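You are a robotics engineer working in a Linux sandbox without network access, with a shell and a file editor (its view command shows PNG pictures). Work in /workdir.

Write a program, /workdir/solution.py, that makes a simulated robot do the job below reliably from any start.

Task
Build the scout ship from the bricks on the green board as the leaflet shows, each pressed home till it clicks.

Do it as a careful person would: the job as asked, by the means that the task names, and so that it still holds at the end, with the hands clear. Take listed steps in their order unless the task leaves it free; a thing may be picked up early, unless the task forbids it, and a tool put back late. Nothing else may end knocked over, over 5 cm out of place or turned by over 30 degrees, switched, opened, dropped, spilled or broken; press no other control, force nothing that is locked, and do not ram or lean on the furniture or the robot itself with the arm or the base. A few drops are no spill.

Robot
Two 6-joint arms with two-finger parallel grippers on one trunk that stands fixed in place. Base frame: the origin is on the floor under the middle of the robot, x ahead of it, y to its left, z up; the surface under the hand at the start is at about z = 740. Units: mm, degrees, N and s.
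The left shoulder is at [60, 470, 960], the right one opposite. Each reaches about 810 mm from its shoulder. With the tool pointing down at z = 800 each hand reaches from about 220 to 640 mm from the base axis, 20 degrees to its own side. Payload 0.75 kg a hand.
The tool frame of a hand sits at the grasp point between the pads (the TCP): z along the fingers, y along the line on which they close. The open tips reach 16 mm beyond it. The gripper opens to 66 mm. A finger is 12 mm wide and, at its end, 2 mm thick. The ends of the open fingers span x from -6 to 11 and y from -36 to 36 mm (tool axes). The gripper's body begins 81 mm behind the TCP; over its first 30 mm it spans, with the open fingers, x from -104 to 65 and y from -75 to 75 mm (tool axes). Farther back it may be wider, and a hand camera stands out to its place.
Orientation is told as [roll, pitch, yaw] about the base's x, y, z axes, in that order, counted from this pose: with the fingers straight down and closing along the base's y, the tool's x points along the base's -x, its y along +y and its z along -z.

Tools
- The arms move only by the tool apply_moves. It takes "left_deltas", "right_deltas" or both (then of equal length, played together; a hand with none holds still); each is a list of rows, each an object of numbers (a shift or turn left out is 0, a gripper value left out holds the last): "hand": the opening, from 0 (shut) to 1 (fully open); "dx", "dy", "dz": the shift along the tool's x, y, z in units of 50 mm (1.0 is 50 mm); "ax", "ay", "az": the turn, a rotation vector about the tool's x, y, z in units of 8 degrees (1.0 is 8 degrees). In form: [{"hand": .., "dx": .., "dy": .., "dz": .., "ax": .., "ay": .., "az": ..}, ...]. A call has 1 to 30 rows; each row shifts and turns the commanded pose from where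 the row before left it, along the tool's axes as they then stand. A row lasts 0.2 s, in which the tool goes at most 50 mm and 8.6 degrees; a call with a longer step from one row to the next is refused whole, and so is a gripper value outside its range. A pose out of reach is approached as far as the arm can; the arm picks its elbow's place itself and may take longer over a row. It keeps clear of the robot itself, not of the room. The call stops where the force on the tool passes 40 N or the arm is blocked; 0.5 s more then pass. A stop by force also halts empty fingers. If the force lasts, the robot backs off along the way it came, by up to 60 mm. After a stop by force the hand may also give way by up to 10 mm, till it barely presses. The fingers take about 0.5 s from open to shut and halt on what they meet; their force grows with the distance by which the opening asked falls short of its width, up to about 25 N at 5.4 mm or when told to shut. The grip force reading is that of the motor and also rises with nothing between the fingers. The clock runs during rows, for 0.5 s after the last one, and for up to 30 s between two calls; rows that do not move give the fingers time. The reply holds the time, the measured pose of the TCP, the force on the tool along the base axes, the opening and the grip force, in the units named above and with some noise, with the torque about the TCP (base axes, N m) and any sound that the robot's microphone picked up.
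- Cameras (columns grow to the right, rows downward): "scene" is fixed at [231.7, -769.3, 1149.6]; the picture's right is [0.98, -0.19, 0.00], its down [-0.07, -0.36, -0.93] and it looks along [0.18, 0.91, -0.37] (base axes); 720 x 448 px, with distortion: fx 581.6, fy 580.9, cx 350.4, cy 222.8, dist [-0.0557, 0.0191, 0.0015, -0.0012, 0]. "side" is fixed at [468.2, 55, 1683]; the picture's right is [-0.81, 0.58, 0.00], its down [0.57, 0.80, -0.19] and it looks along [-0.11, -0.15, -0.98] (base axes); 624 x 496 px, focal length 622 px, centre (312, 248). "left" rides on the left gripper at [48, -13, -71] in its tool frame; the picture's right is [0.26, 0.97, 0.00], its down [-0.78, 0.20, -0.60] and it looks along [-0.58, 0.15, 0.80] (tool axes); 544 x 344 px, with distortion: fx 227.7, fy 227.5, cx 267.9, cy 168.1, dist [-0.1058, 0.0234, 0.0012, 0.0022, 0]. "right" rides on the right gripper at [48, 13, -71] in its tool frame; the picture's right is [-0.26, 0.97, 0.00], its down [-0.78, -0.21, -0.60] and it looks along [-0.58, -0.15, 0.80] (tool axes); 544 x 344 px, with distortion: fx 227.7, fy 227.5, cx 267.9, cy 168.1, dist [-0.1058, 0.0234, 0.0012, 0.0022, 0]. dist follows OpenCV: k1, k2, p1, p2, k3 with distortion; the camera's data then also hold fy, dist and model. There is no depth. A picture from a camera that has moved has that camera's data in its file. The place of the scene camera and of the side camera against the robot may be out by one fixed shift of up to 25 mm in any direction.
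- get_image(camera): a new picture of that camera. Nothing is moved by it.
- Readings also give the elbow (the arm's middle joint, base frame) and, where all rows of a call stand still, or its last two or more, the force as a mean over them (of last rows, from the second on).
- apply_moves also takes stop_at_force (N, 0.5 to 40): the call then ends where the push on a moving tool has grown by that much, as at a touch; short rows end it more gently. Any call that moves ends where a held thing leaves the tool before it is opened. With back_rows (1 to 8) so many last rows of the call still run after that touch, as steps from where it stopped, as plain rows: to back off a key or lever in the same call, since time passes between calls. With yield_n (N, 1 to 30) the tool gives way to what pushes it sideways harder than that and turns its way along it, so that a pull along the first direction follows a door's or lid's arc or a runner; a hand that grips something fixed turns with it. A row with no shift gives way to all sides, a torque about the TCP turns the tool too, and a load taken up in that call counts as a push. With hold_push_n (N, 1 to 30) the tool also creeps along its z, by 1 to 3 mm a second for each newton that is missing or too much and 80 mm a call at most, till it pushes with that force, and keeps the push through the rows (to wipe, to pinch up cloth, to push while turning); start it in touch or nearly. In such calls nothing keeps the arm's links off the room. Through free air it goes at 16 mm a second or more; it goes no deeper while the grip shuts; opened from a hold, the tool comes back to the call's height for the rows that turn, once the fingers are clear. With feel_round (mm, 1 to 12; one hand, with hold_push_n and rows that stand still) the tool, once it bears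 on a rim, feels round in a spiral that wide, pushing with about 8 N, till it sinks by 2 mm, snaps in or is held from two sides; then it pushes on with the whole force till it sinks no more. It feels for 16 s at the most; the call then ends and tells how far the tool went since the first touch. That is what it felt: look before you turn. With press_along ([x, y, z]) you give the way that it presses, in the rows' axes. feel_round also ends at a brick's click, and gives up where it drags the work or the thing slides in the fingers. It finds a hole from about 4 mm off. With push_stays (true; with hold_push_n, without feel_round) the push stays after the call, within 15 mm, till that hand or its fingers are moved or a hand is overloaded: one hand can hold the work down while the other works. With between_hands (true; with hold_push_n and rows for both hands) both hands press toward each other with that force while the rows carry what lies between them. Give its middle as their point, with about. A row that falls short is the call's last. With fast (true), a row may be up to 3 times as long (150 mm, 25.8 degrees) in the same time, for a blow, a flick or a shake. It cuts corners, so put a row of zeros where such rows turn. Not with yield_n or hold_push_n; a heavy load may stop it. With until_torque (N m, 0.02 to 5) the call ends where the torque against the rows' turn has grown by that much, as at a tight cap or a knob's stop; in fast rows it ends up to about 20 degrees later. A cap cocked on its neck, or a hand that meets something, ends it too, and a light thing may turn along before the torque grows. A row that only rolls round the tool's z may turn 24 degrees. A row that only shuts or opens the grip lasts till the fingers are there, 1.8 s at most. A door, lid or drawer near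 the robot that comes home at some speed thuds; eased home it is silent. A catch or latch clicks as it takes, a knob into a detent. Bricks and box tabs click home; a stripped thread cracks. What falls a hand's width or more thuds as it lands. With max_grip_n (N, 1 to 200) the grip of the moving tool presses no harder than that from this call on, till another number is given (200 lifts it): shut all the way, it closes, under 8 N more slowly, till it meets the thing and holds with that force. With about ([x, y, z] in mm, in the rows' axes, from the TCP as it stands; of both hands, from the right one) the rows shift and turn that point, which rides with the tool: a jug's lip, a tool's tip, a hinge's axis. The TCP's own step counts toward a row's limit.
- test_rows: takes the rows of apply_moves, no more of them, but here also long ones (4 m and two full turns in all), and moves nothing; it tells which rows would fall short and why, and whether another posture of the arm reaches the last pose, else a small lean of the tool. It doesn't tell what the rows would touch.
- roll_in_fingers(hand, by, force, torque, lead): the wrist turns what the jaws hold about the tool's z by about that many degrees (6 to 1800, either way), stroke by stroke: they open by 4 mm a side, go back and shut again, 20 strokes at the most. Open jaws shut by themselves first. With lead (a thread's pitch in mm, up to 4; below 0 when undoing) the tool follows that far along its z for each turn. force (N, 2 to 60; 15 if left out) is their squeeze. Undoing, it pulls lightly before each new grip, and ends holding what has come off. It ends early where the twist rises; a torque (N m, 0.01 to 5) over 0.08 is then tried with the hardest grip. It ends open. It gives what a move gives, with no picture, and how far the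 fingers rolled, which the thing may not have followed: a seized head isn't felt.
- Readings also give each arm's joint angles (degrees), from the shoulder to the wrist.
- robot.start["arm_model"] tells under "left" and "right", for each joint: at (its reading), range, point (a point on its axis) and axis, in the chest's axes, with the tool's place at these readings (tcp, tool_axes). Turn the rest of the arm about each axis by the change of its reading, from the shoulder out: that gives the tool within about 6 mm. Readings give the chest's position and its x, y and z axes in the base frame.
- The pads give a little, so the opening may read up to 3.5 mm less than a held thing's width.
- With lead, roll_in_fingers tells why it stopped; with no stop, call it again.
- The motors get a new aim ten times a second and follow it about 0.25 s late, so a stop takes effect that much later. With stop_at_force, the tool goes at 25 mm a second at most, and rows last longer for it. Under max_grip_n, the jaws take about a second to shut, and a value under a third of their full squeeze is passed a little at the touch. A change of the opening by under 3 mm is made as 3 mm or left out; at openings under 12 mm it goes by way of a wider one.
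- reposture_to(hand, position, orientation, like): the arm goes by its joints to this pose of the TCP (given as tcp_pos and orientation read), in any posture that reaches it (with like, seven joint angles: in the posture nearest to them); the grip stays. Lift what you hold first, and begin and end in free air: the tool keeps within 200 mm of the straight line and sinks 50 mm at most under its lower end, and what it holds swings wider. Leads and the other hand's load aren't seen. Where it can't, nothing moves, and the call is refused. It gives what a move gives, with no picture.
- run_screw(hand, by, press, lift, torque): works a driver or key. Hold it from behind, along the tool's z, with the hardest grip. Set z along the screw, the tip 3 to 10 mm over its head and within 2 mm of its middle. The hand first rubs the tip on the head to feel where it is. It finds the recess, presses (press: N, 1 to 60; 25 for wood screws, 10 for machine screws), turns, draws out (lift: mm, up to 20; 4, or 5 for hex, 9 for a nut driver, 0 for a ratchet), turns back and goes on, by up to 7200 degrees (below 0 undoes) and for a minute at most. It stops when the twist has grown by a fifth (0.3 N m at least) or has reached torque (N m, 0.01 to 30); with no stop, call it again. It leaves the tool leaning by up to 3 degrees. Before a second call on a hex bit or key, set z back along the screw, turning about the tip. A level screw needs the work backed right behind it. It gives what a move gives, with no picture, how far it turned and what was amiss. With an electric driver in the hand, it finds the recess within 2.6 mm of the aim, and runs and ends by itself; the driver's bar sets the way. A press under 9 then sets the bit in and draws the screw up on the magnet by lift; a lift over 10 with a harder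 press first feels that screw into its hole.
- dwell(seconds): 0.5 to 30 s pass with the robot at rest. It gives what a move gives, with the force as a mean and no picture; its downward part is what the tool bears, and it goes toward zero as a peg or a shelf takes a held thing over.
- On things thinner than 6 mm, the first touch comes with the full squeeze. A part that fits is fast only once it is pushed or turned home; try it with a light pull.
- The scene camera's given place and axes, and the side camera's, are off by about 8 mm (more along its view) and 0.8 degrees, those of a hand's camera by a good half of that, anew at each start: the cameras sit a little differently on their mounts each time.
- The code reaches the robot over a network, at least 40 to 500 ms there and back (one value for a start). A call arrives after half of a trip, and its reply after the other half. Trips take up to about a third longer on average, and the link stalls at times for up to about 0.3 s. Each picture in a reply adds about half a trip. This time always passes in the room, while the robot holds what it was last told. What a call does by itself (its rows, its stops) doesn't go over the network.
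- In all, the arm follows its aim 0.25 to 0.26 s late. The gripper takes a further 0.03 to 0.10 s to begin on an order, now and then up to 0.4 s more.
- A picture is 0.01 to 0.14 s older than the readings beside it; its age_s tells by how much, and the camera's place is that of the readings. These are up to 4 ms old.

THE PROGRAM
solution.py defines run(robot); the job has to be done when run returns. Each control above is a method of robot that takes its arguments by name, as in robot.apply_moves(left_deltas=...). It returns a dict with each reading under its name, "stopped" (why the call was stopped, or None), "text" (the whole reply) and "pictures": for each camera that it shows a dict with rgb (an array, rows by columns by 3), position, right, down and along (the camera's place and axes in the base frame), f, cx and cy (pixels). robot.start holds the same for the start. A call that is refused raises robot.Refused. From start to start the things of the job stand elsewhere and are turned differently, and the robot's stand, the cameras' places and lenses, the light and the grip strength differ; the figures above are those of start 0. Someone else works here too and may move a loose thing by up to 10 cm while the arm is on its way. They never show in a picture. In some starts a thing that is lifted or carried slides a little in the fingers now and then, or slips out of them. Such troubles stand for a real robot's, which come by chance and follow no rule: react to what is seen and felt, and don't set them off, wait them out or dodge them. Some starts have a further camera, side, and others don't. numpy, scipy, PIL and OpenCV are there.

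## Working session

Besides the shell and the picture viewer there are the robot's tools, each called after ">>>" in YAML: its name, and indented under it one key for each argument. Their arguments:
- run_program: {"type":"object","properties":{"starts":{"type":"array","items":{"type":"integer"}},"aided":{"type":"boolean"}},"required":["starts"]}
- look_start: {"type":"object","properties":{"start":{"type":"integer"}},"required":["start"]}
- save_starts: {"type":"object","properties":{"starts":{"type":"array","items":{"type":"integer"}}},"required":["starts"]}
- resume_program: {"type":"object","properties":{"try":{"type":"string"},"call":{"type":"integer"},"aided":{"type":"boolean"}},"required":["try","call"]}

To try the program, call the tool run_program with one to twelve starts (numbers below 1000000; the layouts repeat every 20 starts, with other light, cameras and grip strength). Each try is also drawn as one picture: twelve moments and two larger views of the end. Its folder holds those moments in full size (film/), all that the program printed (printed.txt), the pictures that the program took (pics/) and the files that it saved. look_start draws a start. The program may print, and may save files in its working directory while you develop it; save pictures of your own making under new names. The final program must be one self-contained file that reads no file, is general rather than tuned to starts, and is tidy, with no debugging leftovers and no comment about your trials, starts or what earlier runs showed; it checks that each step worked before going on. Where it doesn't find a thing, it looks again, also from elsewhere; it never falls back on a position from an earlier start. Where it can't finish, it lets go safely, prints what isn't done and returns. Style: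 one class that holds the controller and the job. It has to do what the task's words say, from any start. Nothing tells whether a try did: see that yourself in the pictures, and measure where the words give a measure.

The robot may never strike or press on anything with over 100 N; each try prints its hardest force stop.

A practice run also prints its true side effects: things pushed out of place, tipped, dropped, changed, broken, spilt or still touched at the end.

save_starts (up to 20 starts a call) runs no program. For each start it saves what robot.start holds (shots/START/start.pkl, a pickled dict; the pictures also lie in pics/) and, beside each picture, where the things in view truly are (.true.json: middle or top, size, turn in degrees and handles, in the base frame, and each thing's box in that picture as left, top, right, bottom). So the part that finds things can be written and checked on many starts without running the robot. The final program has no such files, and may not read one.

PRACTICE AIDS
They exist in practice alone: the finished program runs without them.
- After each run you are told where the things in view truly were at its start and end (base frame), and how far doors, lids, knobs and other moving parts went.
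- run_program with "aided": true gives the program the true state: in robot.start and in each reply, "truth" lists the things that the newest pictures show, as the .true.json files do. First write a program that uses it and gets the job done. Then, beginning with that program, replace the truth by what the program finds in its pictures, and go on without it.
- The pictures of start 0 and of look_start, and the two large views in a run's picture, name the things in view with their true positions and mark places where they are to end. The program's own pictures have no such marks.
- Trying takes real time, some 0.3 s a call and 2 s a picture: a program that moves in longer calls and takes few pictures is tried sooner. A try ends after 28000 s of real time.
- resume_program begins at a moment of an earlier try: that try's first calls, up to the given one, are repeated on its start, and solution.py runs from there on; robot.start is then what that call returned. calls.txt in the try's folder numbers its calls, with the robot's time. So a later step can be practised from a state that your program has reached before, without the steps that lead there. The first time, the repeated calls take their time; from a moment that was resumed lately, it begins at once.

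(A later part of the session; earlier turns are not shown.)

>>> run_program:
  starts: [142,143,144,145,146,147,148,149,155,159,175,179]

```text
start 142: the program ran to its end; ended at 884 s after 471 calls; force stops 4, the hardest at 47 N; side effects: none; picture: runs/057_start142/film.png
truly, at the start (base frame, mm): grey base plate middle [425.0, 24.0, 750.0], turned 160.0 degrees; white two-by-four brick middle [509.0, -129.0, 754.0], turned -116.0 degrees; yellow two-by-two brick middle [347.0, 171.0, 746.0], turned -168.0 degrees; orange two-by-two sloped brick middle [417.0, -52.0, 754.0], turned 127.0 degrees; blue two-by-two sloped brick middle [438.0, 262.0, 746.0], turned -82.0 degrees; blue two-by-two sloped brick middle [530.0, 55.0, 754.0], turned 64.0 degrees; white two-by-three brick middle [405.0, -116.0, 754.0], turned -88.0 degrees; black two-by-two sloped brick middle [468.0, 104.0, 754.0], turned 90.0 degrees; red two-by-two sloped brick middle [535.0, -31.0, 754.0], turned 133.0 degrees; purple two-by-two brick middle [406.0, 140.0, 754.0], turned -86.0 degrees; building board middle [480.0, -10.0, 744.0], turned -90.0 degrees
truly, at the end (base frame, mm): grey base plate middle [425.0, 24.0, 750.0], turned 160.0 degrees; white two-by-four brick middle [428.0, 50.0, 759.0], turned -130.0 degrees; yellow two-by-two brick middle [347.0, 171.0, 746.0], turned -168.0 degrees; orange two-by-two sloped brick middle [417.0, -52.0, 754.0], turned 127.0 degrees; blue two-by-two sloped brick middle [438.0, 262.0, 746.0], turned -82.0 degrees; blue two-by-two sloped brick middle [530.0, 55.0, 754.0], turned 64.0 degrees; white two-by-three brick middle [423.0, -177.0, 754.0], turned -87.0 degrees; black two-by-two sloped brick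 middle [468.0, 104.0, 754.0], turned 90.0 degrees; red two-by-two sloped brick middle [535.0, -31.0, 754.0], turned 133.0 degrees; purple two-by-two brick middle [406.0, 141.0, 754.0], turned -86.0 degrees
white brick: it has come off its seat
no white brick of the right kind was found
Not done: these bricks are not built in: white, yellow, orange, blue, blue, white, black, red.

start 143: the program ran to its end; ended at 953 s after 694 calls; force stops 0; side effects: none; picture: runs/057_start143/film.png
truly, at the start (base frame, mm): grey base plate middle [431.0, -10.0, 750.0], turned -89.0 degrees; white two-by-four brick middle [458.0, -117.0, 754.0], turned -91.0 degrees; yellow two-by-two brick middle [476.0, 173.0, 754.0], turned -170.0 degrees; orange two-by-two sloped brick middle [509.0, -9.0, 754.0], turned 88.0 degrees; blue two-by-two sloped brick middle [577.0, 124.0, 754.0], turned 55.0 degrees; blue two-by-two sloped brick middle [515.0, -42.0, 754.0], turned -132.0 degrees; white two-by-three brick middle [368.0, -68.0, 751.0], turned 3.0 degrees; black two-by-two sloped brick middle [394.0, 85.0, 754.0], turned -128.0 degrees; red two-by-two sloped brick middle [457.0, 66.0, 754.0], turned -37.0 degrees; purple two-by-two brick middle [406.0, 140.0, 754.0], turned -86.0 degrees; building board middle [480.0, -10.0, 744.0], turned -90.0 degrees
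truly, at the end (base frame, mm): grey base plate middle [421.0, -43.0, 750.0], turned -87.0 degrees; white two-by-four brick middle [422.0, -59.0, 757.0], turned -87.0 degrees; yellow two-by-two brick middle [420.0, -35.0, 757.0], turned 93.0 degrees; orange two-by-two sloped brick middle [420.0, -19.0, 757.0], turned 93.0 degrees; blue two-by-two sloped brick middle [438.0, -58.0, 757.0], turned 3.0 degrees; blue two-by-two sloped brick middle [406.0, -60.0, 757.0], turned -177.0 degrees; white two-by-three brick middle [422.0, -63.0, 766.0], turned -87.0 degrees; black two-by-two sloped brick middle [421.0, -43.0, 767.0], turned 93.0 degrees; red two-by-two sloped brick middle [422.0, -67.0, 776.0], turned 93.0 degrees; purple two-by-two brick middle [406.0, 140.0, 754.0], turned -86.0 degrees
white brick: the plate isn't where it was
blue brick: the fingers didn't close squarely on the blue brick
The scout ship is built.

start 144: the program ran to its end; ended at 731 s after 546 calls; force stops 0; side effects: none; picture: runs/057_start144/film.png
truly, at the start (base frame, mm): grey base plate middle [332.0, -123.0, 750.0], turned -88.0 degrees; white two-by-four brick middle [257.0, -106.0, 748.0], turned 83.0 degrees; yellow two-by-two brick middle [346.0, 133.0, 746.0], turned 146.0 degrees; orange two-by-two sloped brick middle [363.0, -38.0, 754.0], turned -56.0 degrees; blue two-by-two sloped brick middle [296.0, 100.0, 746.0], turned 74.0 degrees; blue two-by-two sloped brick middle [428.0, -196.0, 754.0], turned 31.0 degrees; white two-by-three brick middle [261.0, -152.0, 749.0], turned 109.0 degrees; black two-by-two sloped brick middle [279.0, -50.0, 754.0], turned -36.0 degrees; red two-by-two sloped brick middle [324.0, -55.0, 754.0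], turned 3.0 degrees; purple two-by-two brick middle [306.0, 27.0, 754.0], turned -86.0 degrees; building board middle [381.0, -123.0, 744.0], turned -90.0 degrees; scout ship leaflet middle [634.0, -157.0, 873.0], turned -83.0 degrees
truly, at the end (base frame, mm): grey base plate middle [329.0, -128.0, 750.0], turned -87.0 degrees; white two-by-four brick middle [330.0, -144.0, 757.0], turned 93.0 degrees; yellow two-by-two brick middle [329.0, -120.0, 757.0], turned 3.0 degrees; orange two-by-two sloped brick middle [328.0, -104.0, 757.0], turned 93.0 degrees; blue two-by-two sloped brick middle [346.0, -143.0, 757.0], turned 3.0 degrees; blue two-by-two sloped brick middle [314.0, -145.0, 757.0], turned -177.0 degrees; white two-by-three brick middle [330.0, -148.0, 766.0], turned 93.0 degrees; black two-by-two sloped brick middle [329.0, -128.0, 766.0], turned 93.0 degrees; red two-by-two sloped brick middle [330.0, -152.0, 776.0], turned 93.0 degrees; building board middle [381.0, -124.0, 744.0], turned -90.0 degrees; scout ship leaflet middle [634.0, -157.0, 873.0], turned -83.0 degrees; purple two-by-two brick middle [306.0, 26.0, 754.0], turned -86.0 degrees
The scout ship is built.

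start 145: the program ran to its end; ended at 633 s after 502 calls; force stops 2, the hardest at 42 N; side effects: none; picture: runs/057_start145/film.png
truly, at the start (base frame, mm): grey base plate middle [381.0, 40.0, 750.0], turned -89.0 degrees; white two-by-four brick middle [445.0, -78.0, 754.0], turned 59.0 degrees; yellow two-by-two brick middle [280.0, 163.0, 746.0], turned -129.0 degrees; orange two-by-two sloped brick middle [490.0, 46.0, 754.0], turned -144.0 degrees; blue two-by-two sloped brick middle [449.0, 231.0, 754.0], turned -35.0 degrees; blue two-by-two sloped brick middle [408.0, 122.0, 754.0], turned 105.0 degrees; white two-by-three brick middle [308.0, 75.0, 749.0], turned 127.0 degrees; black two-by-two sloped brick middle [459.0, 145.0, 754.0], turned 95.0 degrees; red two-by-two sloped brick middle [446.0, 16.0, 754.0], turned -49.0 degrees; building board middle [430.0, 40.0, 744.0], turned -90.0 degrees; purple two-by-two brick middle [356.0, 190.0, 754.0], turned -86.0 degrees; scout ship leaflet middle [686.0, 138.0, 873.0], turned -81.0 degrees
truly, at the end (base frame, mm): grey base plate middle [381.0, 37.0, 750.0], turned -87.0 degrees; white two-by-four brick middle [382.0, 21.0, 757.0], turned 93.0 degrees; yellow two-by-two brick middle [381.0, 45.0, 757.0], turned 3.0 degrees; orange two-by-two sloped brick middle [380.0, 60.0, 757.0], turned 93.0 degrees; blue two-by-two sloped brick middle [398.0, 21.0, 757.0], turned 3.0 degrees; blue two-by-two sloped brick middle [366.0, 20.0, 757.0], turned -177.0 degrees; white two-by-three brick middle [382.0, 17.0, 766.0], turned -87.0 degrees; black two-by-two sloped brick middle [381.0, 37.0, 766.0], turned 93.0 degrees; red two-by-two sloped brick middle [382.0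, 13.0, 776.0], turned 93.0 degrees; purple two-by-two brick middle [357.0, 191.0, 754.0], turned -86.0 degrees
The scout ship is built.

start 146: the program ran to its end; ended at 709 s after 568 calls; force stops 0; side effects: none; picture: runs/057_start146/film.png
truly, at the start (base frame, mm): grey base plate middle [381.0, -60.0, 750.0], turned -89.0 degrees; white two-by-four brick middle [344.0, -130.0, 754.0], turned 118.0 degrees; yellow two-by-two brick middle [338.0, 172.0, 746.0], turned -28.0 degrees; orange two-by-two sloped brick middle [389.0, 13.0, 754.0], turned 39.0 degrees; blue two-by-two sloped brick middle [423.0, 149.0, 749.0], turned 115.0 degrees; blue two-by-two sloped brick middle [479.0, -93.0, 754.0], turned 77.0 degrees; white two-by-three brick middle [319.0, -82.0, 752.0], turned -150.0 degrees; black two-by-two sloped brick middle [414.0, 48.0, 754.0], turned -38.0 degrees; red two-by-two sloped brick middle [472.0, -132.0, 754.0], turned 28.0 degrees; purple two-by-two brick middle [356.0, 91.0, 754.0], turned -86.0 degrees; building board middle [430.0, -60.0, 744.0], turned -90.0 degrees; scout ship leaflet middle [698.0, -124.0, 873.0], turned -96.0 degrees
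truly, at the end (base frame, mm): grey base plate middle [381.0, -68.0, 750.0], turned -88.0 degrees; white two-by-four brick middle [381.0, -84.0, 757.0], turned -88.0 degrees; yellow two-by-two brick middle [381.0, -60.0, 757.0], turned 91.0 degrees; orange two-by-two sloped brick middle [380.0, -44.0, 757.0], turned 91.0 degrees; blue two-by-two sloped brick middle [397.0, -83.0, 757.0], turned 2.0 degrees; blue two-by-two sloped brick middle [365.0, -84.0, 757.0], turned -179.0 degrees; white two-by-three brick middle [381.0, -88.0, 766.0], turned 91.0 degrees; black two-by-two sloped brick middle [381.0, -68.0, 766.0], turned 92.0 degrees; red two-by-two sloped brick middle [382.0, -92.0, 776.0], turned 92.0 degrees; purple two-by-two brick middle [356.0, 90.0, 754.0], turned -86.0 degrees
The scout ship is built.

start 147: the program ran to its end; ended at 562 s after 460 calls; force stops 0; side effects: none; picture: runs/057_start147/film.png
truly, at the start (base frame, mm): grey base plate middle [331.0, -110.0, 750.0], turned -89.0 degrees; white two-by-four brick middle [384.0, -221.0, 754.0], turned 171.0 degrees; yellow two-by-two brick middle [366.0, 133.0, 746.0], turned 92.0 degrees; orange two-by-two sloped brick middle [397.0, -123.0, 754.0], turned -13.0 degrees; blue two-by-two sloped brick middle [428.0, 165.0, 746.0], turned -166.0 degrees; blue two-by-two sloped brick middle [372.0, -38.0, 754.0], turned -158.0 degrees; white two-by-three brick middle [269.0, -3.0, 752.0], turned 66.0 degrees; black two-by-two sloped brick middle [267.0, -65.0, 751.0], turned -127.0 degrees; red two-by-two sloped brick middle [440.0, -173.0, 754.0], turned 22.0 degrees; building board middle [380.0, -110.0, 744.0], turned -90.0 degrees; purple two-by-two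 brick middle [306.0, 40.0, 754.0], turned -86.0 degrees; scout ship leaflet middle [636.0, -217.0, 873.0], turned -82.0 degrees
truly, at the end (base frame, mm): grey base plate middle [327.0, -114.0, 750.0], turned -89.0 degrees; white two-by-four brick middle [328.0, -130.0, 757.0], turned -89.0 degrees; yellow two-by-two brick middle [327.0, -106.0, 757.0], turned -179.0 degrees; orange two-by-two sloped brick middle [327.0, -90.0, 757.0], turned 91.0 degrees; blue two-by-two sloped brick middle [344.0, -129.0, 757.0], turned 1.0 degrees; blue two-by-two sloped brick middle [312.0, -130.0, 757.0], turned -179.0 degrees; white two-by-three brick middle [328.0, -134.0, 766.0], turned -89.0 degrees; black two-by-two sloped brick middle [327.0, -114.0, 766.0], turned 91.0 degrees; red two-by-two sloped brick middle [328.0, -138.0, 776.0], turned 91.0 degrees; building board middle [380.0, -110.0, 744.0], turned -90.0 degrees; scout ship leaflet middle [636.0, -217.0, 873.0], turned -82.0 degrees; purple two-by-two brick middle [307.0, 41.0, 754.0], turned -86.0 degrees
The scout ship is built.

start 148: the program ran to its end; ended at 710 s after 592 calls; force stops 13, the hardest at 47 N; side effects: none; picture: runs/057_start148/film.png
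truly, at the start (base frame, mm): grey base plate middle [331.0, -110.0, 750.0], turned -89.0 degrees; white two-by-four brick middle [393.0, -227.0, 754.0], turned -95.0 degrees; yellow two-by-two brick middle [406.0, 96.0, 750.0], turned 138.0 degrees; orange two-by-two sloped brick middle [441.0, -50.0, 754.0], turned 55.0 degrees; blue two-by-two sloped brick middle [302.0, 161.0, 746.0], turned 72.0 degrees; blue two-by-two sloped brick middle [383.0, -46.0, 754.0], turned -32.0 degrees; white two-by-three brick middle [411.0, -6.0, 754.0], turned -84.0 degrees; black two-by-two sloped brick middle [258.0, -59.0, 748.0], turned 97.0 degrees; red two-by-two sloped brick middle [413.0, -188.0, 754.0], turned 179.0 degrees; purple two-by-two brick middle [306.0, 41.0, 754.0], turned -86.0 degrees; building board middle [380.0, -110.0, 744.0], turned -90.0 degrees; scout ship leaflet middle [638.0, -114.0, 873.0], turned -87.0 degrees
truly, at the end (base frame, mm): grey base plate middle [329.0, -115.0, 750.0], turned -89.0 degrees; white two-by-four brick middle [329.0, -131.0, 757.0], turned 91.0 degrees; yellow two-by-two brick middle [329.0, -107.0, 757.0], turned 91.0 degrees; orange two-by-two sloped brick middle [328.0, -91.0, 757.0], turned 91.0 degrees; blue two-by-two sloped brick middle [302.0, 161.0, 746.0], turned 72.0 degrees; blue two-by-two sloped brick middle [313.0, -132.0, 757.0], turned -179.0 degrees; white two-by-three brick middle [411.0, -6.0, 754.0], turned -84.0 degrees; black two-by-two sloped brick middle [258.0, -59.0, 748.0], turned 97.0 degrees; red two-by-two sloped brick middle [414.0, -188.0, 754.0], turned 179.0 degrees; building board middle [380.0, -110.0, 744.0], turned -90.0 degrees; purple two-by-two brick middle [306.0,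 40.0, 754.0], turned -86.0 degrees
blue brick: the left hand was stopped on its way
blue brick: the left hand was stopped on its way
blue brick: it can't be gripped where it lies
blue brick: the left hand was stopped on its way
blue brick: the left hand was stopped on its way
blue brick: it can't be gripped where it lies
blue brick: the left hand was stopped on its way
blue brick: the left hand was stopped on its way
blue brick: it can't be gripped where it lies
blue brick: the left hand was stopped on its way
blue brick: the left hand was stopped on its way
blue brick: it can't be gripped where it lies
blue brick: the left hand was stopped on its way
blue brick: the left hand was stopped on its way
the blue brick could not be built in
Not done: these bricks are not built in: blue, white, black, red.

start 149: the program ran to its end; ended at 924 s after 587 calls; force stops 0; side effects: none; picture: runs/057_start149/film.png
truly, at the start (base frame, mm): grey base plate middle [416.0, 116.0, 750.0], turned 161.0 degrees; white two-by-four brick middle [458.0, -17.0, 754.0], turned -91.0 degrees; yellow two-by-two brick middle [473.0, 215.0, 754.0], turned 149.0 degrees; orange two-by-two sloped brick middle [515.0, 5.0, 754.0], turned 125.0 degrees; blue two-by-two sloped brick middle [507.0, 262.0, 754.0], turned 11.0 degrees; blue two-by-two sloped brick middle [453.0, 47.0, 754.0], turned -122.0 degrees; white two-by-three brick middle [405.0, -16.0, 754.0], turned -88.0 degrees; black two-by-two sloped brick middle [509.0, 195.0, 754.0], turned 95.0 degrees; red two-by-two sloped brick middle [493.0, 47.0, 754.0], turned 147.0 degrees; purple two-by-two brick middle [406.0, 240.0, 754.0], turned -86.0 degrees; building board middle [480.0, 90.0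, 744.0], turned -90.0 degrees
truly, at the end (base frame, mm): grey base plate middle [418.0, 124.0, 750.0], turned 161.0 degrees; white two-by-four brick middle [403.0, 130.0, 757.0], turned -19.0 degrees; yellow two-by-two brick middle [426.0, 122.0, 757.0], turned 161.0 degrees; orange two-by-two sloped brick middle [441.0, 117.0, 757.0], turned -19.0 degrees; blue two-by-two sloped brick middle [398.0, 115.0, 757.0], turned -109.0 degrees; blue two-by-two sloped brick middle [408.0, 145.0, 757.0], turned 71.0 degrees; white two-by-three brick middle [399.0, 131.0, 766.0], turned 161.0 degrees; black two-by-two sloped brick middle [418.0, 125.0, 766.0], turned -19.0 degrees; red two-by-two sloped brick middle [396.0, 132.0, 776.0], turned -19.0 degrees; purple two-by-two brick middle [406.0, 240.0, 754.0], turned -86.0 degrees; building board middle [480.0, 90.0, 744.0], turned -90.0 degrees
white brick: the white brick slipped out of the fingers
red brick: the red brick can't be built in as it sits in the fingers
The scout ship is built.

start 155: the program ran to its end; ended at 647 s after 510 calls; force stops 0; side effects: none; picture: runs/057_start155/film.png
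truly, at the start (base frame, mm): grey base plate middle [407.0, -71.0, 750.0], turned -38.0 degrees; white two-by-four brick middle [462.0, -176.0, 754.0], turned 31.0 degrees; yellow two-by-two brick middle [412.0, 188.0, 746.0], turned 35.0 degrees; orange two-by-two sloped brick middle [509.0, -59.0, 754.0], turned 88.0 degrees; blue two-by-two sloped brick middle [463.0, 90.0, 754.0], turned -83.0 degrees; blue two-by-two sloped brick middle [519.0, -107.0, 754.0], turned -101.0 degrees; white two-by-three brick middle [474.0, 32.0, 754.0], turned -151.0 degrees; black two-by-two sloped brick middle [422.0, 50.0, 754.0], turned 11.0 degrees; red two-by-two sloped brick middle [512.0, -143.0, 754.0], turned -92.0 degrees; purple two-by-two brick middle [406.0, 90.0, 754.0], turned -86.0 degrees; building board middle [480.0, -60.0, 744.0], turned -90.0 degrees
truly, at the end (base frame, mm): grey base plate middle [419.0, -56.0, 750.0], turned -34.0 degrees; white two-by-four brick middle [406.0, -47.0, 757.0], turned -34.0 degrees; yellow two-by-two brick middle [425.0, -61.0, 757.0], turned 145.0 degrees; orange two-by-two sloped brick middle [439.0, -70.0, 757.0], turned -34.0 degrees; blue two-by-two sloped brick middle [397.0, -60.0, 757.0], turned -124.0 degrees; blue two-by-two sloped brick middle [415.0, -34.0, 757.0], turned 56.0 degrees; white two-by-three brick middle [402.0, -45.0, 766.0], turned -35.0 degrees; black two-by-two sloped brick middle [419.0, -56.0, 766.0], turned -35.0 degrees; red two-by-two sloped brick middle [399.0, -42.0, 776.0], turned -35.0 degrees; purple two-by-two brick middle [406.0, 91.0, 754.0], turned -86.0 degrees
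The scout ship is built.

start 159: the program ran to its end; ended at 741 s after 525 calls; force stops 0; side effects: none; picture: runs/057_start159/film.png
truly, at the start (base frame, mm): grey base plate middle [381.0, -10.0, 750.0], turned -89.0 degrees; white two-by-four brick middle [345.0, -106.0, 754.0], turned 160.0 degrees; yellow two-by-two brick middle [369.0, 200.0, 746.0], turned -105.0 degrees; orange two-by-two sloped brick middle [461.0, 59.0, 754.0], turned 55.0 degrees; blue two-by-two sloped brick middle [395.0, 241.0, 746.0], turned -51.0 degrees; blue two-by-two sloped brick middle [418.0, 62.0, 754.0], turned -114.0 degrees; white two-by-three brick middle [311.0, 7.0, 749.0], turned -129.0 degrees; black two-by-two sloped brick middle [439.0, -124.0, 754.0], turned -89.0 degrees; red two-by-two sloped brick middle [466.0, -23.0, 754.0], turned -178.0 degrees; purple two-by-two brick middle [356.0, 140.0, 754.0], turned -86.0 degrees; building board middle [430.0, -10.0, 744.0], turned -90.0 degrees
truly, at the end (base frame, mm): grey base plate middle [382.0, -19.0, 750.0], turned -88.0 degrees; white two-by-four brick middle [383.0, -35.0, 757.0], turned 92.0 degrees; yellow two-by-two brick middle [382.0, -11.0, 757.0], turned -88.0 degrees; orange two-by-two sloped brick middle [381.0, 5.0, 757.0], turned 92.0 degrees; blue two-by-two sloped brick middle [399.0, -34.0, 757.0], turned 2.0 degrees; blue two-by-two sloped brick middle [367.0, -35.0, 757.0], turned -178.0 degrees; white two-by-three brick middle [383.0, -39.0, 766.0], turned 92.0 degrees; black two-by-two sloped brick middle [382.0, -19.0, 766.0], turned 92.0 degrees; red two-by-two sloped brick middle [383.0, -43.0, 776.0], turned 92.0 degrees; purple two-by-two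 brick middle [356.0, 141.0, 754.0], turned -86.0 degrees
The scout ship is built.

start 175: the program ran to its end; ended at 1339 s after 790 calls; force stops 0; side effects: none; picture: runs/057_start175/film.png
truly, at the start (base frame, mm): grey base plate middle [407.0, -71.0, 750.0], turned -38.0 degrees; white two-by-four brick middle [462.0, -176.0, 754.0], turned 31.0 degrees; yellow two-by-two brick middle [412.0, 188.0, 746.0], turned 35.0 degrees; orange two-by-two sloped brick middle [509.0, -59.0, 754.0], turned 88.0 degrees; blue two-by-two sloped brick middle [463.0, 90.0, 754.0], turned -83.0 degrees; blue two-by-two sloped brick middle [519.0, -107.0, 754.0], turned -101.0 degrees; white two-by-three brick middle [474.0, 32.0, 754.0], turned -151.0 degrees; black two-by-two sloped brick middle [422.0, 50.0, 754.0], turned 11.0 degrees; red two-by-two sloped brick middle [512.0, -143.0, 754.0], turned -92.0 degrees; purple two-by-two brick middle [406.0, 90.0, 754.0], turned -86.0 degrees; building board middle [480.0, -60.0, 744.0], turned -90.0 degrees
truly, at the end (base frame, mm): grey base plate middle [405.0, -67.0, 750.0], turned -39.0 degrees; white two-by-four brick middle [393.0, -57.0, 757.0], turned -39.0 degrees; yellow two-by-two brick middle [412.0, -72.0, 757.0], turned -39.0 degrees; orange two-by-two sloped brick middle [424.0, -82.0, 757.0], turned -39.0 degrees; blue two-by-two sloped brick middle [463.0, 90.0, 754.0], turned -83.0 degrees; blue two-by-two sloped brick middle [519.0, -107.0, 754.0], turned -101.0 degrees; white two-by-three brick middle [474.0, 32.0, 754.0], turned -151.0 degrees; black two-by-two sloped brick middle [422.0, 50.0, 754.0], turned 11.0 degrees; red two-by-two sloped brick middle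 [512.0, -143.0, 754.0], turned -92.0 degrees; purple two-by-two brick middle [406.0, 91.0, 754.0], turned -86.0 degrees
orange brick: the orange brick isn't where it was
orange brick: it isn't on its seat
no orange brick of the right kind was found
Not done: these bricks are not built in: orange, blue, blue, white, black, red.

start 179: the program ran to its end; ended at 545 s after 456 calls; force stops 0; side effects: none; picture: runs/057_start179/film.png
truly, at the start (base frame, mm): grey base plate middle [381.0, -10.0, 750.0], turned -89.0 degrees; white two-by-four brick middle [345.0, -106.0, 754.0], turned 160.0 degrees; yellow two-by-two brick middle [369.0, 200.0, 746.0], turned -105.0 degrees; orange two-by-two sloped brick middle [461.0, 59.0, 754.0], turned 55.0 degrees; blue two-by-two sloped brick middle [395.0, 241.0, 746.0], turned -51.0 degrees; blue two-by-two sloped brick middle [418.0, 62.0, 754.0], turned -114.0 degrees; white two-by-three brick middle [311.0, 7.0, 749.0], turned -129.0 degrees; black two-by-two sloped brick middle [439.0, -124.0, 754.0], turned -89.0 degrees; red two-by-two sloped brick middle [466.0, -23.0, 754.0], turned -178.0 degrees; building board middle [430.0, -10.0, 744.0], turned -90.0 degrees; purple two-by-two brick middle [356.0, 140.0, 754.0], turned -86.0 degrees; scout ship leaflet middle [702.0, -69.0, 873.0], turned -98.0 degrees
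truly, at the end (base frame, mm): grey base plate middle [373.0, -12.0, 750.0], turned -89.0 degrees; white two-by-four brick middle [374.0, -28.0, 757.0], turned 91.0 degrees; yellow two-by-two brick middle [373.0, -4.0, 757.0], turned -88.0 degrees; orange two-by-two sloped brick middle [373.0, 12.0, 757.0], turned 91.0 degrees; blue two-by-two sloped brick middle [390.0, -28.0, 757.0], turned 1.0 degrees; blue two-by-two sloped brick middle [358.0, -29.0, 757.0], turned -179.0 degrees; white two-by-three brick middle [374.0, -32.0, 766.0], turned 91.0 degrees; black two-by-two sloped brick middle [373.0, -12.0, 766.0], turned 91.0 degrees; red two-by-two sloped brick middle [374.0, -36.0, 776.0], turned 91.0 degrees; purple two-by-two brick middle [356.0, 141.0, 754.0], turned -86.0 degrees
The scout ship is built.
```

```bash
cd /workdir && cut -c1-170 runs/057_start142/o.txt | sed -n 12,200p | grep -v "close goal\|\^\^" | head -175
```

```text
  view 7 t=31 r {'b': (108, 108), 'p': (134, 136)} [483.86  -8.08 -89.6  428.44  26.34 -19.89] 8
  view 8 t=38 l {'b': (124, 124), 'p': (135, 136)} [484.91 -10.18 -89.78 429.6   24.25 -20.2 ] 8
  view 9 t=42 l {'b': (89, 90), 'p': (133, 136)} [485.43 -10.36 -89.91 430.27  24.   -20.25] 8
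  view 10 t=49 l {'b': (104, 105), 'p': (135, 136)} [485.52 -10.47 -89.96 430.21  24.06 -20.27] 10
  view 11 t=51 l {'b': (52, 52), 'p': (0, 0)} [485.63 -10.39 -89.99 430.34  24.11 -20.31] 10
  view 12 t=58 r {'b': (136, 136), 'p': (112, 114)} [485.52 -10.41 -89.99 430.32  23.89 -20.25] 10
  view 13 t=61 r {'b': (58, 58), 'p': (25, 25)} [486.04  -9.84 -89.89 430.83  23.9  -20.18] 10
  SNAP add 34
===== white [-16.   0.   0.] t=61
  view 14 t=63 r {'b': (111, 111), 'p': (29, 30)} [485.71  -9.91 -89.94 430.51  23.75 -20.25] 10
  view 15 t=65 r {'b': (50, 50), 'p': (0, 0)} [485.65  -9.98 -89.95 430.45  23.71 -20.26] 11
  view 16 t=69 r {'b': (172, 180), 'p': (126, 136)} [485.93  -9.6  -89.92 430.61  23.68 -20.16] 11
  fit white [ 515.17 -128.37  753.01] (134, True, 0, 64, '2x4', 134)
TAKE t=69 white right cost 36 open 30 tooltilt 0 q [ 37.  57.  53.  -1.  72. 155.] want [ -4.55   0.   -19.3    0.04   0.   180.  ]
  view 17 t=79 r {'b': (42, 43), 'p': (2, 3)} [485.92  -9.61 -89.92 430.62  23.73 -20.12] 12
    fingers 0 15.6 z 752.99
    fingers 0 14.8 z 753.09
  view 18 t=88 r {'b': (41, 41), 'p': (15, 15)} [486.01  -9.52 -89.9  430.94  23.78 -19.99] 11
  grip 18 26 [ 0.38 -0.81 -0.02] 14.8
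  lifted True
  held [  -3.49   -0.    -19.86    0.35   -0.   -180.  ] 14.8
  SNAP set_down 51
SET_DOWN t=88
  view 19 t=92 r {'b': (12, 12), 'p': (62, 64)} [485.62  -9.62 -89.97 430.86  23.93 -20.34] 10
  grip 19 21 [ 0.1  -0.17 -0.01] 14.8
LET_GO t=96
    fingers 25 24.7 z 745.05
  view 20 t=105 l {'b': (115, 120), 'p': (44, 44)} [485.38  -9.41 -89.96 430.52  24.09 -20.27] 11
  view 21 t=109 l {'b': (27, 30), 'p': (48, 48)} [485.29  -9.4  -89.93 430.34  24.12 -20.24] 10
  fit white [317.72   1.03 745.12] (119, True, 0, -82, '2x4', 999)
TAKE t=109 white left cost 2 open 30 tooltilt 0 q [-63.  52.  66.   3.  63.  21.] want [ -3.75   0.   -20.6    0.     0.   180.  ]
  view 22 t=114 l {'b': (51, 56), 'p': (71, 76)} [485.25  -9.27 -89.94 430.19  24.2  -20.3 ] 10
    fingers 0 15.6 z 746.73
    fingers 30 29.6 z 746.83
    fingers 0 15.6 z 745.55
    fingers 0 14.8 z 745.85
  view 23 t=131 l {'b': (45, 47), 'p': (127, 127)} [485.26  -9.25 -89.94 430.2   24.16 -20.42] 9
  grip 23 22 [ 0.07 -0.37  0.1 ] 14.8
  lifted True
  held [ -6.37   0.   -20.89   0.43  -0.   180.  ] 14.8
  SNAP build_in 81
HOVER t=131
  view 24 t=135 l {'b': (30, 30), 'p': (62, 62)} [485.34  -9.29 -89.95 431.24  24.03 -20.42] 9
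      seen [-0.22  3.4  27.76  0.15  0.15  0.11]
  grip 24 28 [-0.02 -0.18 -0.25] 14.8
      t=137 [ 0.84 -2.17 15.74 -0.23 -0.48  0.08] [-1.3, 2.7, 1.4] 14.8
  view 25 t=137 l {'b': (24, 24), 'p': (58, 58)} [485.35  -9.3  -89.95 431.76  24.03 -20.49] 9
      seen [ 0.43 -2.34 15.66 -0.22 -0.51  0.16]
  grip 25 31 [ 0.12 -0.49  0.41] 14.8
      t=139 [ 1.49 -1.7   6.67 -0.11 -0.28 -0.05] [1.2, -1.1, 0.6] 14.8
      t=140 [ 0.11 -1.48  5.96 -0.1   0.01 -0.06] [1.4, -2.5, -1.7] 14.8
LAND t=140
      t=141 [ 1.26 -1.15  2.32 -0.4  -0.4  -0.1 ] [-0.7, 0.9, 7.7] 14.8
  landed [ 0.97 -1.16  1.7 ] inhand [-0.17  0.13] [-0.7, 0.9, 7.7]
      t=142 [ 1.12 -1.01  1.32 -0.5  -0.59  0.12] [2.9, -5.4, 7.8] 14.8
      t=143 [ 1.03 -0.96  1.33 -0.5  -0.7  -0.07] [1.9, -4.1, 5.7] 14.8
      t=144 [ 0.9  -0.91  1.33 -0.51 -0.7  -0.17] [3.1, -5.8, 7.1] 14.8
      t=145 [ 0.19  0.25  1.3  -0.4  -0.31 -0.19] [-0.7, -0.8, 5.7] 14.8
  slid t=145 [0 0] [0.19 0.25 1.3 ] [-0.7, -0.8, 5.7]
      t=146 [ 0.1   0.38  1.27 -0.3  -0.2  -0.1 ] [-3.2, 2.1, 14.2] 14.8
      t=147 [ 0.15  0.35  1.2  -0.4  -0.3  -0.09] [1.1, -1.8, 21.2] 14.8
      t=148 [ 0.12  0.45  0.89 -0.4  -0.3  -0.08] [1.2, -2.4, 22.6] 14.8
      t=150 [-0.02  0.68 -0.39 -0.49 -0.41 -0.06] [3.6, -4.8, 25.6] 14.8
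      t=151 [-0.08  0.56 -1.09 -0.49 -0.41 -0.06] [2.7, -5.6, 26.4] 14.8
      t=152 [-0.11  0.67 -1.29 -0.49 -0.4   0.04] [3.0, -2.5, 28.5] 14.8
      t=154 [-0.27  0.7  -1.59 -0.49 -0.31 -0.06] [2.1, -1.2, 30.7] 14.8
      t=155 [-0.4   0.76 -1.79 -0.49 -0.31 -0.06] [2.7, -5.6, 36.5] 14.8
    t=156 ['stopped in row 3 (left hand): the force on the tool passed its limit at 41 N (the readings are from after the stop); the commanded pose is now the measured on
      t=156 [-0.35  0.46 -1.99 -0.49 -0.41 -0.05] [1.6, -3.0, 4.3] 14.8
  pushed t=156 inf [-0.35  0.46 -1.99 -0.49 -0.41 -0.05] clicks 0
LET_GO t=156
    fingers 25 24.7 z 754.71
PRESS t=160
  view 26 t=160 l {'b': (37, 37), 'p': (75, 77)} [485.35  -9.3  -89.95 430.39  24.65 -20.48] 10
      seen [ 3.85 -1.86 28.32]
  showing 26 1.0
  spot [0.8 0. ]
    fingers 6 5.3 z 790.92
      t=163 [-1.5   1.93  6.47] [-3.2, 4.6, 1.1] 5.3
      t=164 [-2.47 -0.56  3.97] [-3.9, 4.6, 0.2] 5.3
      t=165 [-1.41  0.6   3.77] [-2.6, 3.7, 0.3] 5.3
      t=166 [0.45 0.49 4.71] [-0.4, -0.3, -1.2] 5.3
      t=167 [1.04 1.   1.54] [-1.0, 1.8, 4.7] 5.3
      t=168 [1.13 1.03 1.44] [-2.5, 3.8, 15.3] 5.3
      t=170 [1.18 1.08 1.42] [0.9, -0.1, 21.7] 5.3
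      t=171 [1.25 1.1  1.42] [-2.7, 3.8, 22.2] 5.3
      t=172 [1.25 1.1  1.42] [-2.5, 3.3, 30.8] 5.3
      t=174 [1.34 1.14 1.42] [-0.8, 2.9, 32.6] 5.3
    t=175 ['stopped in row 3 (left hand): the force on the tool passed its limit at 44 N (the readings are from after the stop); the commanded pose is now the measured on
      t=175 [1.16 0.86 1.42] [0.4, -2.3, 4.8] 5.3
  pushed t=175 inf [1.16 0.86 1.42] clicks 0
    fingers 25 24.3 z 798.9
  view 27 t=179 l {'b': (43, 43), 'p': (84, 86)} [485.35  -9.29 -89.96 430.22  24.65 -20.47] 10
      seen [ 6.75 -2.16 36.3 ]
  showing 27 1.0
  spot [ 1.2 -0.4]
    fingers 0 0.0 z 799.0
      t=182 [-8.56  2.3   7.85] [1.7, 0.3, 1.5] 0.0
      t=183 [-11.39   3.06   3.35] [-0.7, 1.1, -0.1] 0.0
      t=184 [-8.83  2.64  4.53] [-0.4, -0.5, -1.4] 0.0
      t=185 [-8.97  1.71  6.43] [2.3, -4.8, -2.0] 0.0
      t=186 [-9.48  1.34  1.31] [1.2, -1.7, 3.2] 0.0
      t=188 [-10.33   1.36  -0.21] [-1.1, 0.1, 11.9] 0.0
      t=189 [-10.24   1.5   -0.21] [2.7, -3.0, 20.1] 0.0
      t=190 [-10.29   1.51  -0.23] [0.4, 0.8, 21.0] 0.0
      t=192 [-10.27   1.49  -0.31] [0.9, -0.4, 27.5] 0.0
      t=193 [-10.18   1.53  -0.31] [-0.6, 0.3, 32.5] 0.0
      t=194 [-10.18   1.64  -0.41] [2.4, -4.9, 38.4] 0.0
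    t=195 ['stopped in row 3 (left hand): the force on the tool passed its limit at 43 N (the readings are from after the stop); the commanded pose is now the measured on
      t=195 [-10.38   1.32  -0.19] [1.9, -1.5, 3.0] 0.0
  pushed t=195 inf [-10.38   1.32  -0.19] clicks 0
    fingers 25 25.1 z 801.49
  view 28 t=199 l {'b': (46, 46), 'p': (80, 82)} [485.4   -9.28 -89.96 430.52  24.59 -20.39] 10
      seen [-5.32 -2.12 39.02]
  showing 28 1.0
  spot [0.8 0.4]
    fingers 0 0.0 z 801.92
      t=203 [11.94 -1.9   5.39] [-2.8, 3.6, 0.5] 0.0
      t=204 [13.98 -3.16  3.27] [0.8, -1.3, 0.4] 0.0
      t=206 [13.38 -2.67  1.28] [3.0, -3.8, 11.9] 0.0
      t=207 [13.35 -2.57  1.28] [2.5, -2.9, 18.4] 0.0
      t=208 [13.28 -2.48  1.28] [-0.9, 1.0, 19.7] 0.0
      t=209 [13.33 -2.49  1.2 ] [-0.4, 0.9, 25.0] 0.0
      t=211 [13.28 -2.37  1.28] [1.9, -1.8, 29.1] 0.0
      t=212 [13.42 -2.66  1.2 ] [3.2, -5.6, 35.3] 0.0
      t=213 [13.24 -2.37  1.28] [0.1, -0.3, 38.0] 0.0
    t=214 ['stopped in row 3 (left hand): the force on the tool passed its limit at 47 N (the readings are from after the stop); the commanded pose is now the measured on
      t=214 [11.48 -3.73  0.1 ] [2.4, -3.0, 0.5] 4.2
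  pushed t=214 inf [11.48 -3.73  0.1 ] clicks 0
    fingers 25 25.1 z 797.71
  view 29 t=218 l {'b': (38, 39), 'p': (85, 99)} [485.38  -9.28 -89.96 430.34  25.01 -20.4 ] 11
      seen None
  showing 29 0.09
PRINT white brick: it has come off its seat
RECOVER t=218
  view 30 t=222 l {'b': (50, 51), 'p': (110, 122)} [485.37  -9.2  -89.96 430.28  25.01 -20.39] 10
  view 31 t=230 r {'b': (116, 116), 'p': (0, 0)} [485.35  -9.15 -89.96 430.26  25.02 -20.4 ] 10
  view 32 t=234 r {'b': (136, 138), 'p': (52, 63)} [485.3   -9.05 -89.97 429.83  24.72 -20.32] 9
  fit white [ 428.64 -175.4   753.08] (169, True, 0, 93, '2x3', 235)
  view 33 t=244 l {'b': (113, 113), 'p': (81, 93)} [485.    -9.09 -89.94 429.75  24.79 -20.37] 9
      t=247 [-2.64 12.62 18.64] [-3.1, 4.3, 0.0] 65.7
  view 34 t=247 l {'b': (68, 68), 'p': (99, 108)} [485.02  -9.14 -89.94 429.8   24.82 -20.36] 9
  fit white [438.25  61.31 752.  ] None
  view 35 t=251 l {'b': (87, 87), 'p': (122, 133)} [485.06  -9.18 -89.94 429.81  24.8  -20.3 ] 9
  view 36 t=256 l {'b': (127, 131), 'p': (125, 136)} [485.13  -9.16 -89.95 429.82  24.78 -20.37] 9
  view 37 t=258 l {'b': (107, 113), 'p': (125, 136)} [485.23  -9.13 -89.96 429.81  24.77 -20.46] 8
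  view 38 t=260 l {'b': (182, 187), 'p': (125, 136)} [485.53  -9.34 -90.   430.07  25.01 -20.55] 9
  view 39 t=267 r {'b': (127, 127), 'p': (97, 108)} [485.35  -9.48 -89.98 430.05  24.59 -20.34] 10
  view 40 t=274 l {'b': (112, 112), 'p': (80, 90)} [485.19  -9.46 -89.97 429.96  24.7  -20.4 ] 10
  view 41 t=278 l {'b': (67, 68), 'p': (82, 91)} [485.23  -9.51 -89.98 430.04  24.64 -20.39] 10
  fit white [438.24  56.6  752.  ] None
  view 42 t=282 l {'b': (50, 50), 'p': (64, 74)} [485.08  -9.49 -89.95 429.98  24.67 -20.35] 9
  view 43 t=284 l {'b': (79, 79), 'p': (91, 100)} [484.87  -9.36 -89.92 429.69  24.9  -20.24] 9
  view 44 t=288 l {'b': (118, 118), 'p': (83, 95)} [484.91  -9.36 -89.92 429.64  24.84 -20.36] 9
  fit white [443.33  61.28 752.  ] None
  view 45 t=292 l {'b': (72, 72), 'p': (54, 62)} [484.63  -9.21 -89.87 429.38  25.1  -20.31] 8
  view 46 t=299 r {'b': (148, 149), 'p': (111, 123)} [484.62  -9.23 -89.87 429.5   25.09 -20.24] 11
  view 47 t=306 l {'b': (116, 116), 'p': (101, 114)} [484.49  -9.22 -89.86 429.38  24.97 -20.26] 10
  view 48 t=307 l {'b': (112, 112), 'p': (92, 104)} [484.58  -9.23 -89.87 429.42  24.92 -20.35] 10
  view 49 t=310 l {'b': (69, 70), 'p': (83, 92)} [484.6   -9.26 -89.88 429.38  24.84 -20.33] 10
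  fit white [437.1  56.5 752. ] None
  view 50 t=320 r {'b': (83, 83), 'p': (78, 91)} [484.64  -9.25 -89.87 429.48  24.87 -20.39] 10
  view 51 t=328 l {'b': (114, 114), 'p': (88, 102)} [484.59  -9.21 -89.87 429.43  24.87 -20.36] 10
  view 52 t=331 l {'b': (69, 70), 'p': (110, 120)} [484.65  -9.27 -89.86 429.44  24.81 -20.26] 10
  fit white [438.42  57.09 752.  ] None
  view 53 t=336 l {'b': (24, 24), 'p': (0, 0)} [484.61  -9.24 -89.86 429.41  24.8  -20.24] 9
  view 54 t=342 r {'b': (123, 123), 'p': (0, 0)} [484.49  -9.18 -89.89 429.33  24.83 -20.25] 9
  view 55 t=347 l {'b': (153, 153), 'p': (97, 104)} [484.49  -9.16 -89.89 429.49  24.76 -20.29] 10
  view 56 t=349 l {'b': (35, 35), 'p': (6, 6)} [484.42  -9.08 -89.88 429.44  24.79 -20.28] 10
  view 57 t=355 r {'b': (132, 135), 'p': (116, 129)} [484.58  -9.05 -89.86 429.52  24.64 -20.16] 11
  view 58 t=361 l {'b': (113, 113), 'p': (80, 91)} [484.55  -9.04 -89.86 429.46  24.71 -20.22] 11
  view 59 t=365 l {'b': (99, 102), 'p': (123, 136)} [484.6   -9.1  -89.86 429.46  24.65 -20.29] 11
  view 60 t=372 r {'b': (56, 56), 'p': (45, 47)} [484.58  -9.06 -89.86 429.41  24.6  -20.29] 11
  view 61 t=375 r {'b': (15, 15), 'p': (0, 0)} [484.57  -8.99 -89.87 429.4   24.62 -20.3 ] 11
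  view 62 t=376 r {'b': (27, 27), 'p': (0, 0)} [484.62  -9.05 -89.86 429.42  24.56 -20.29] 11
```

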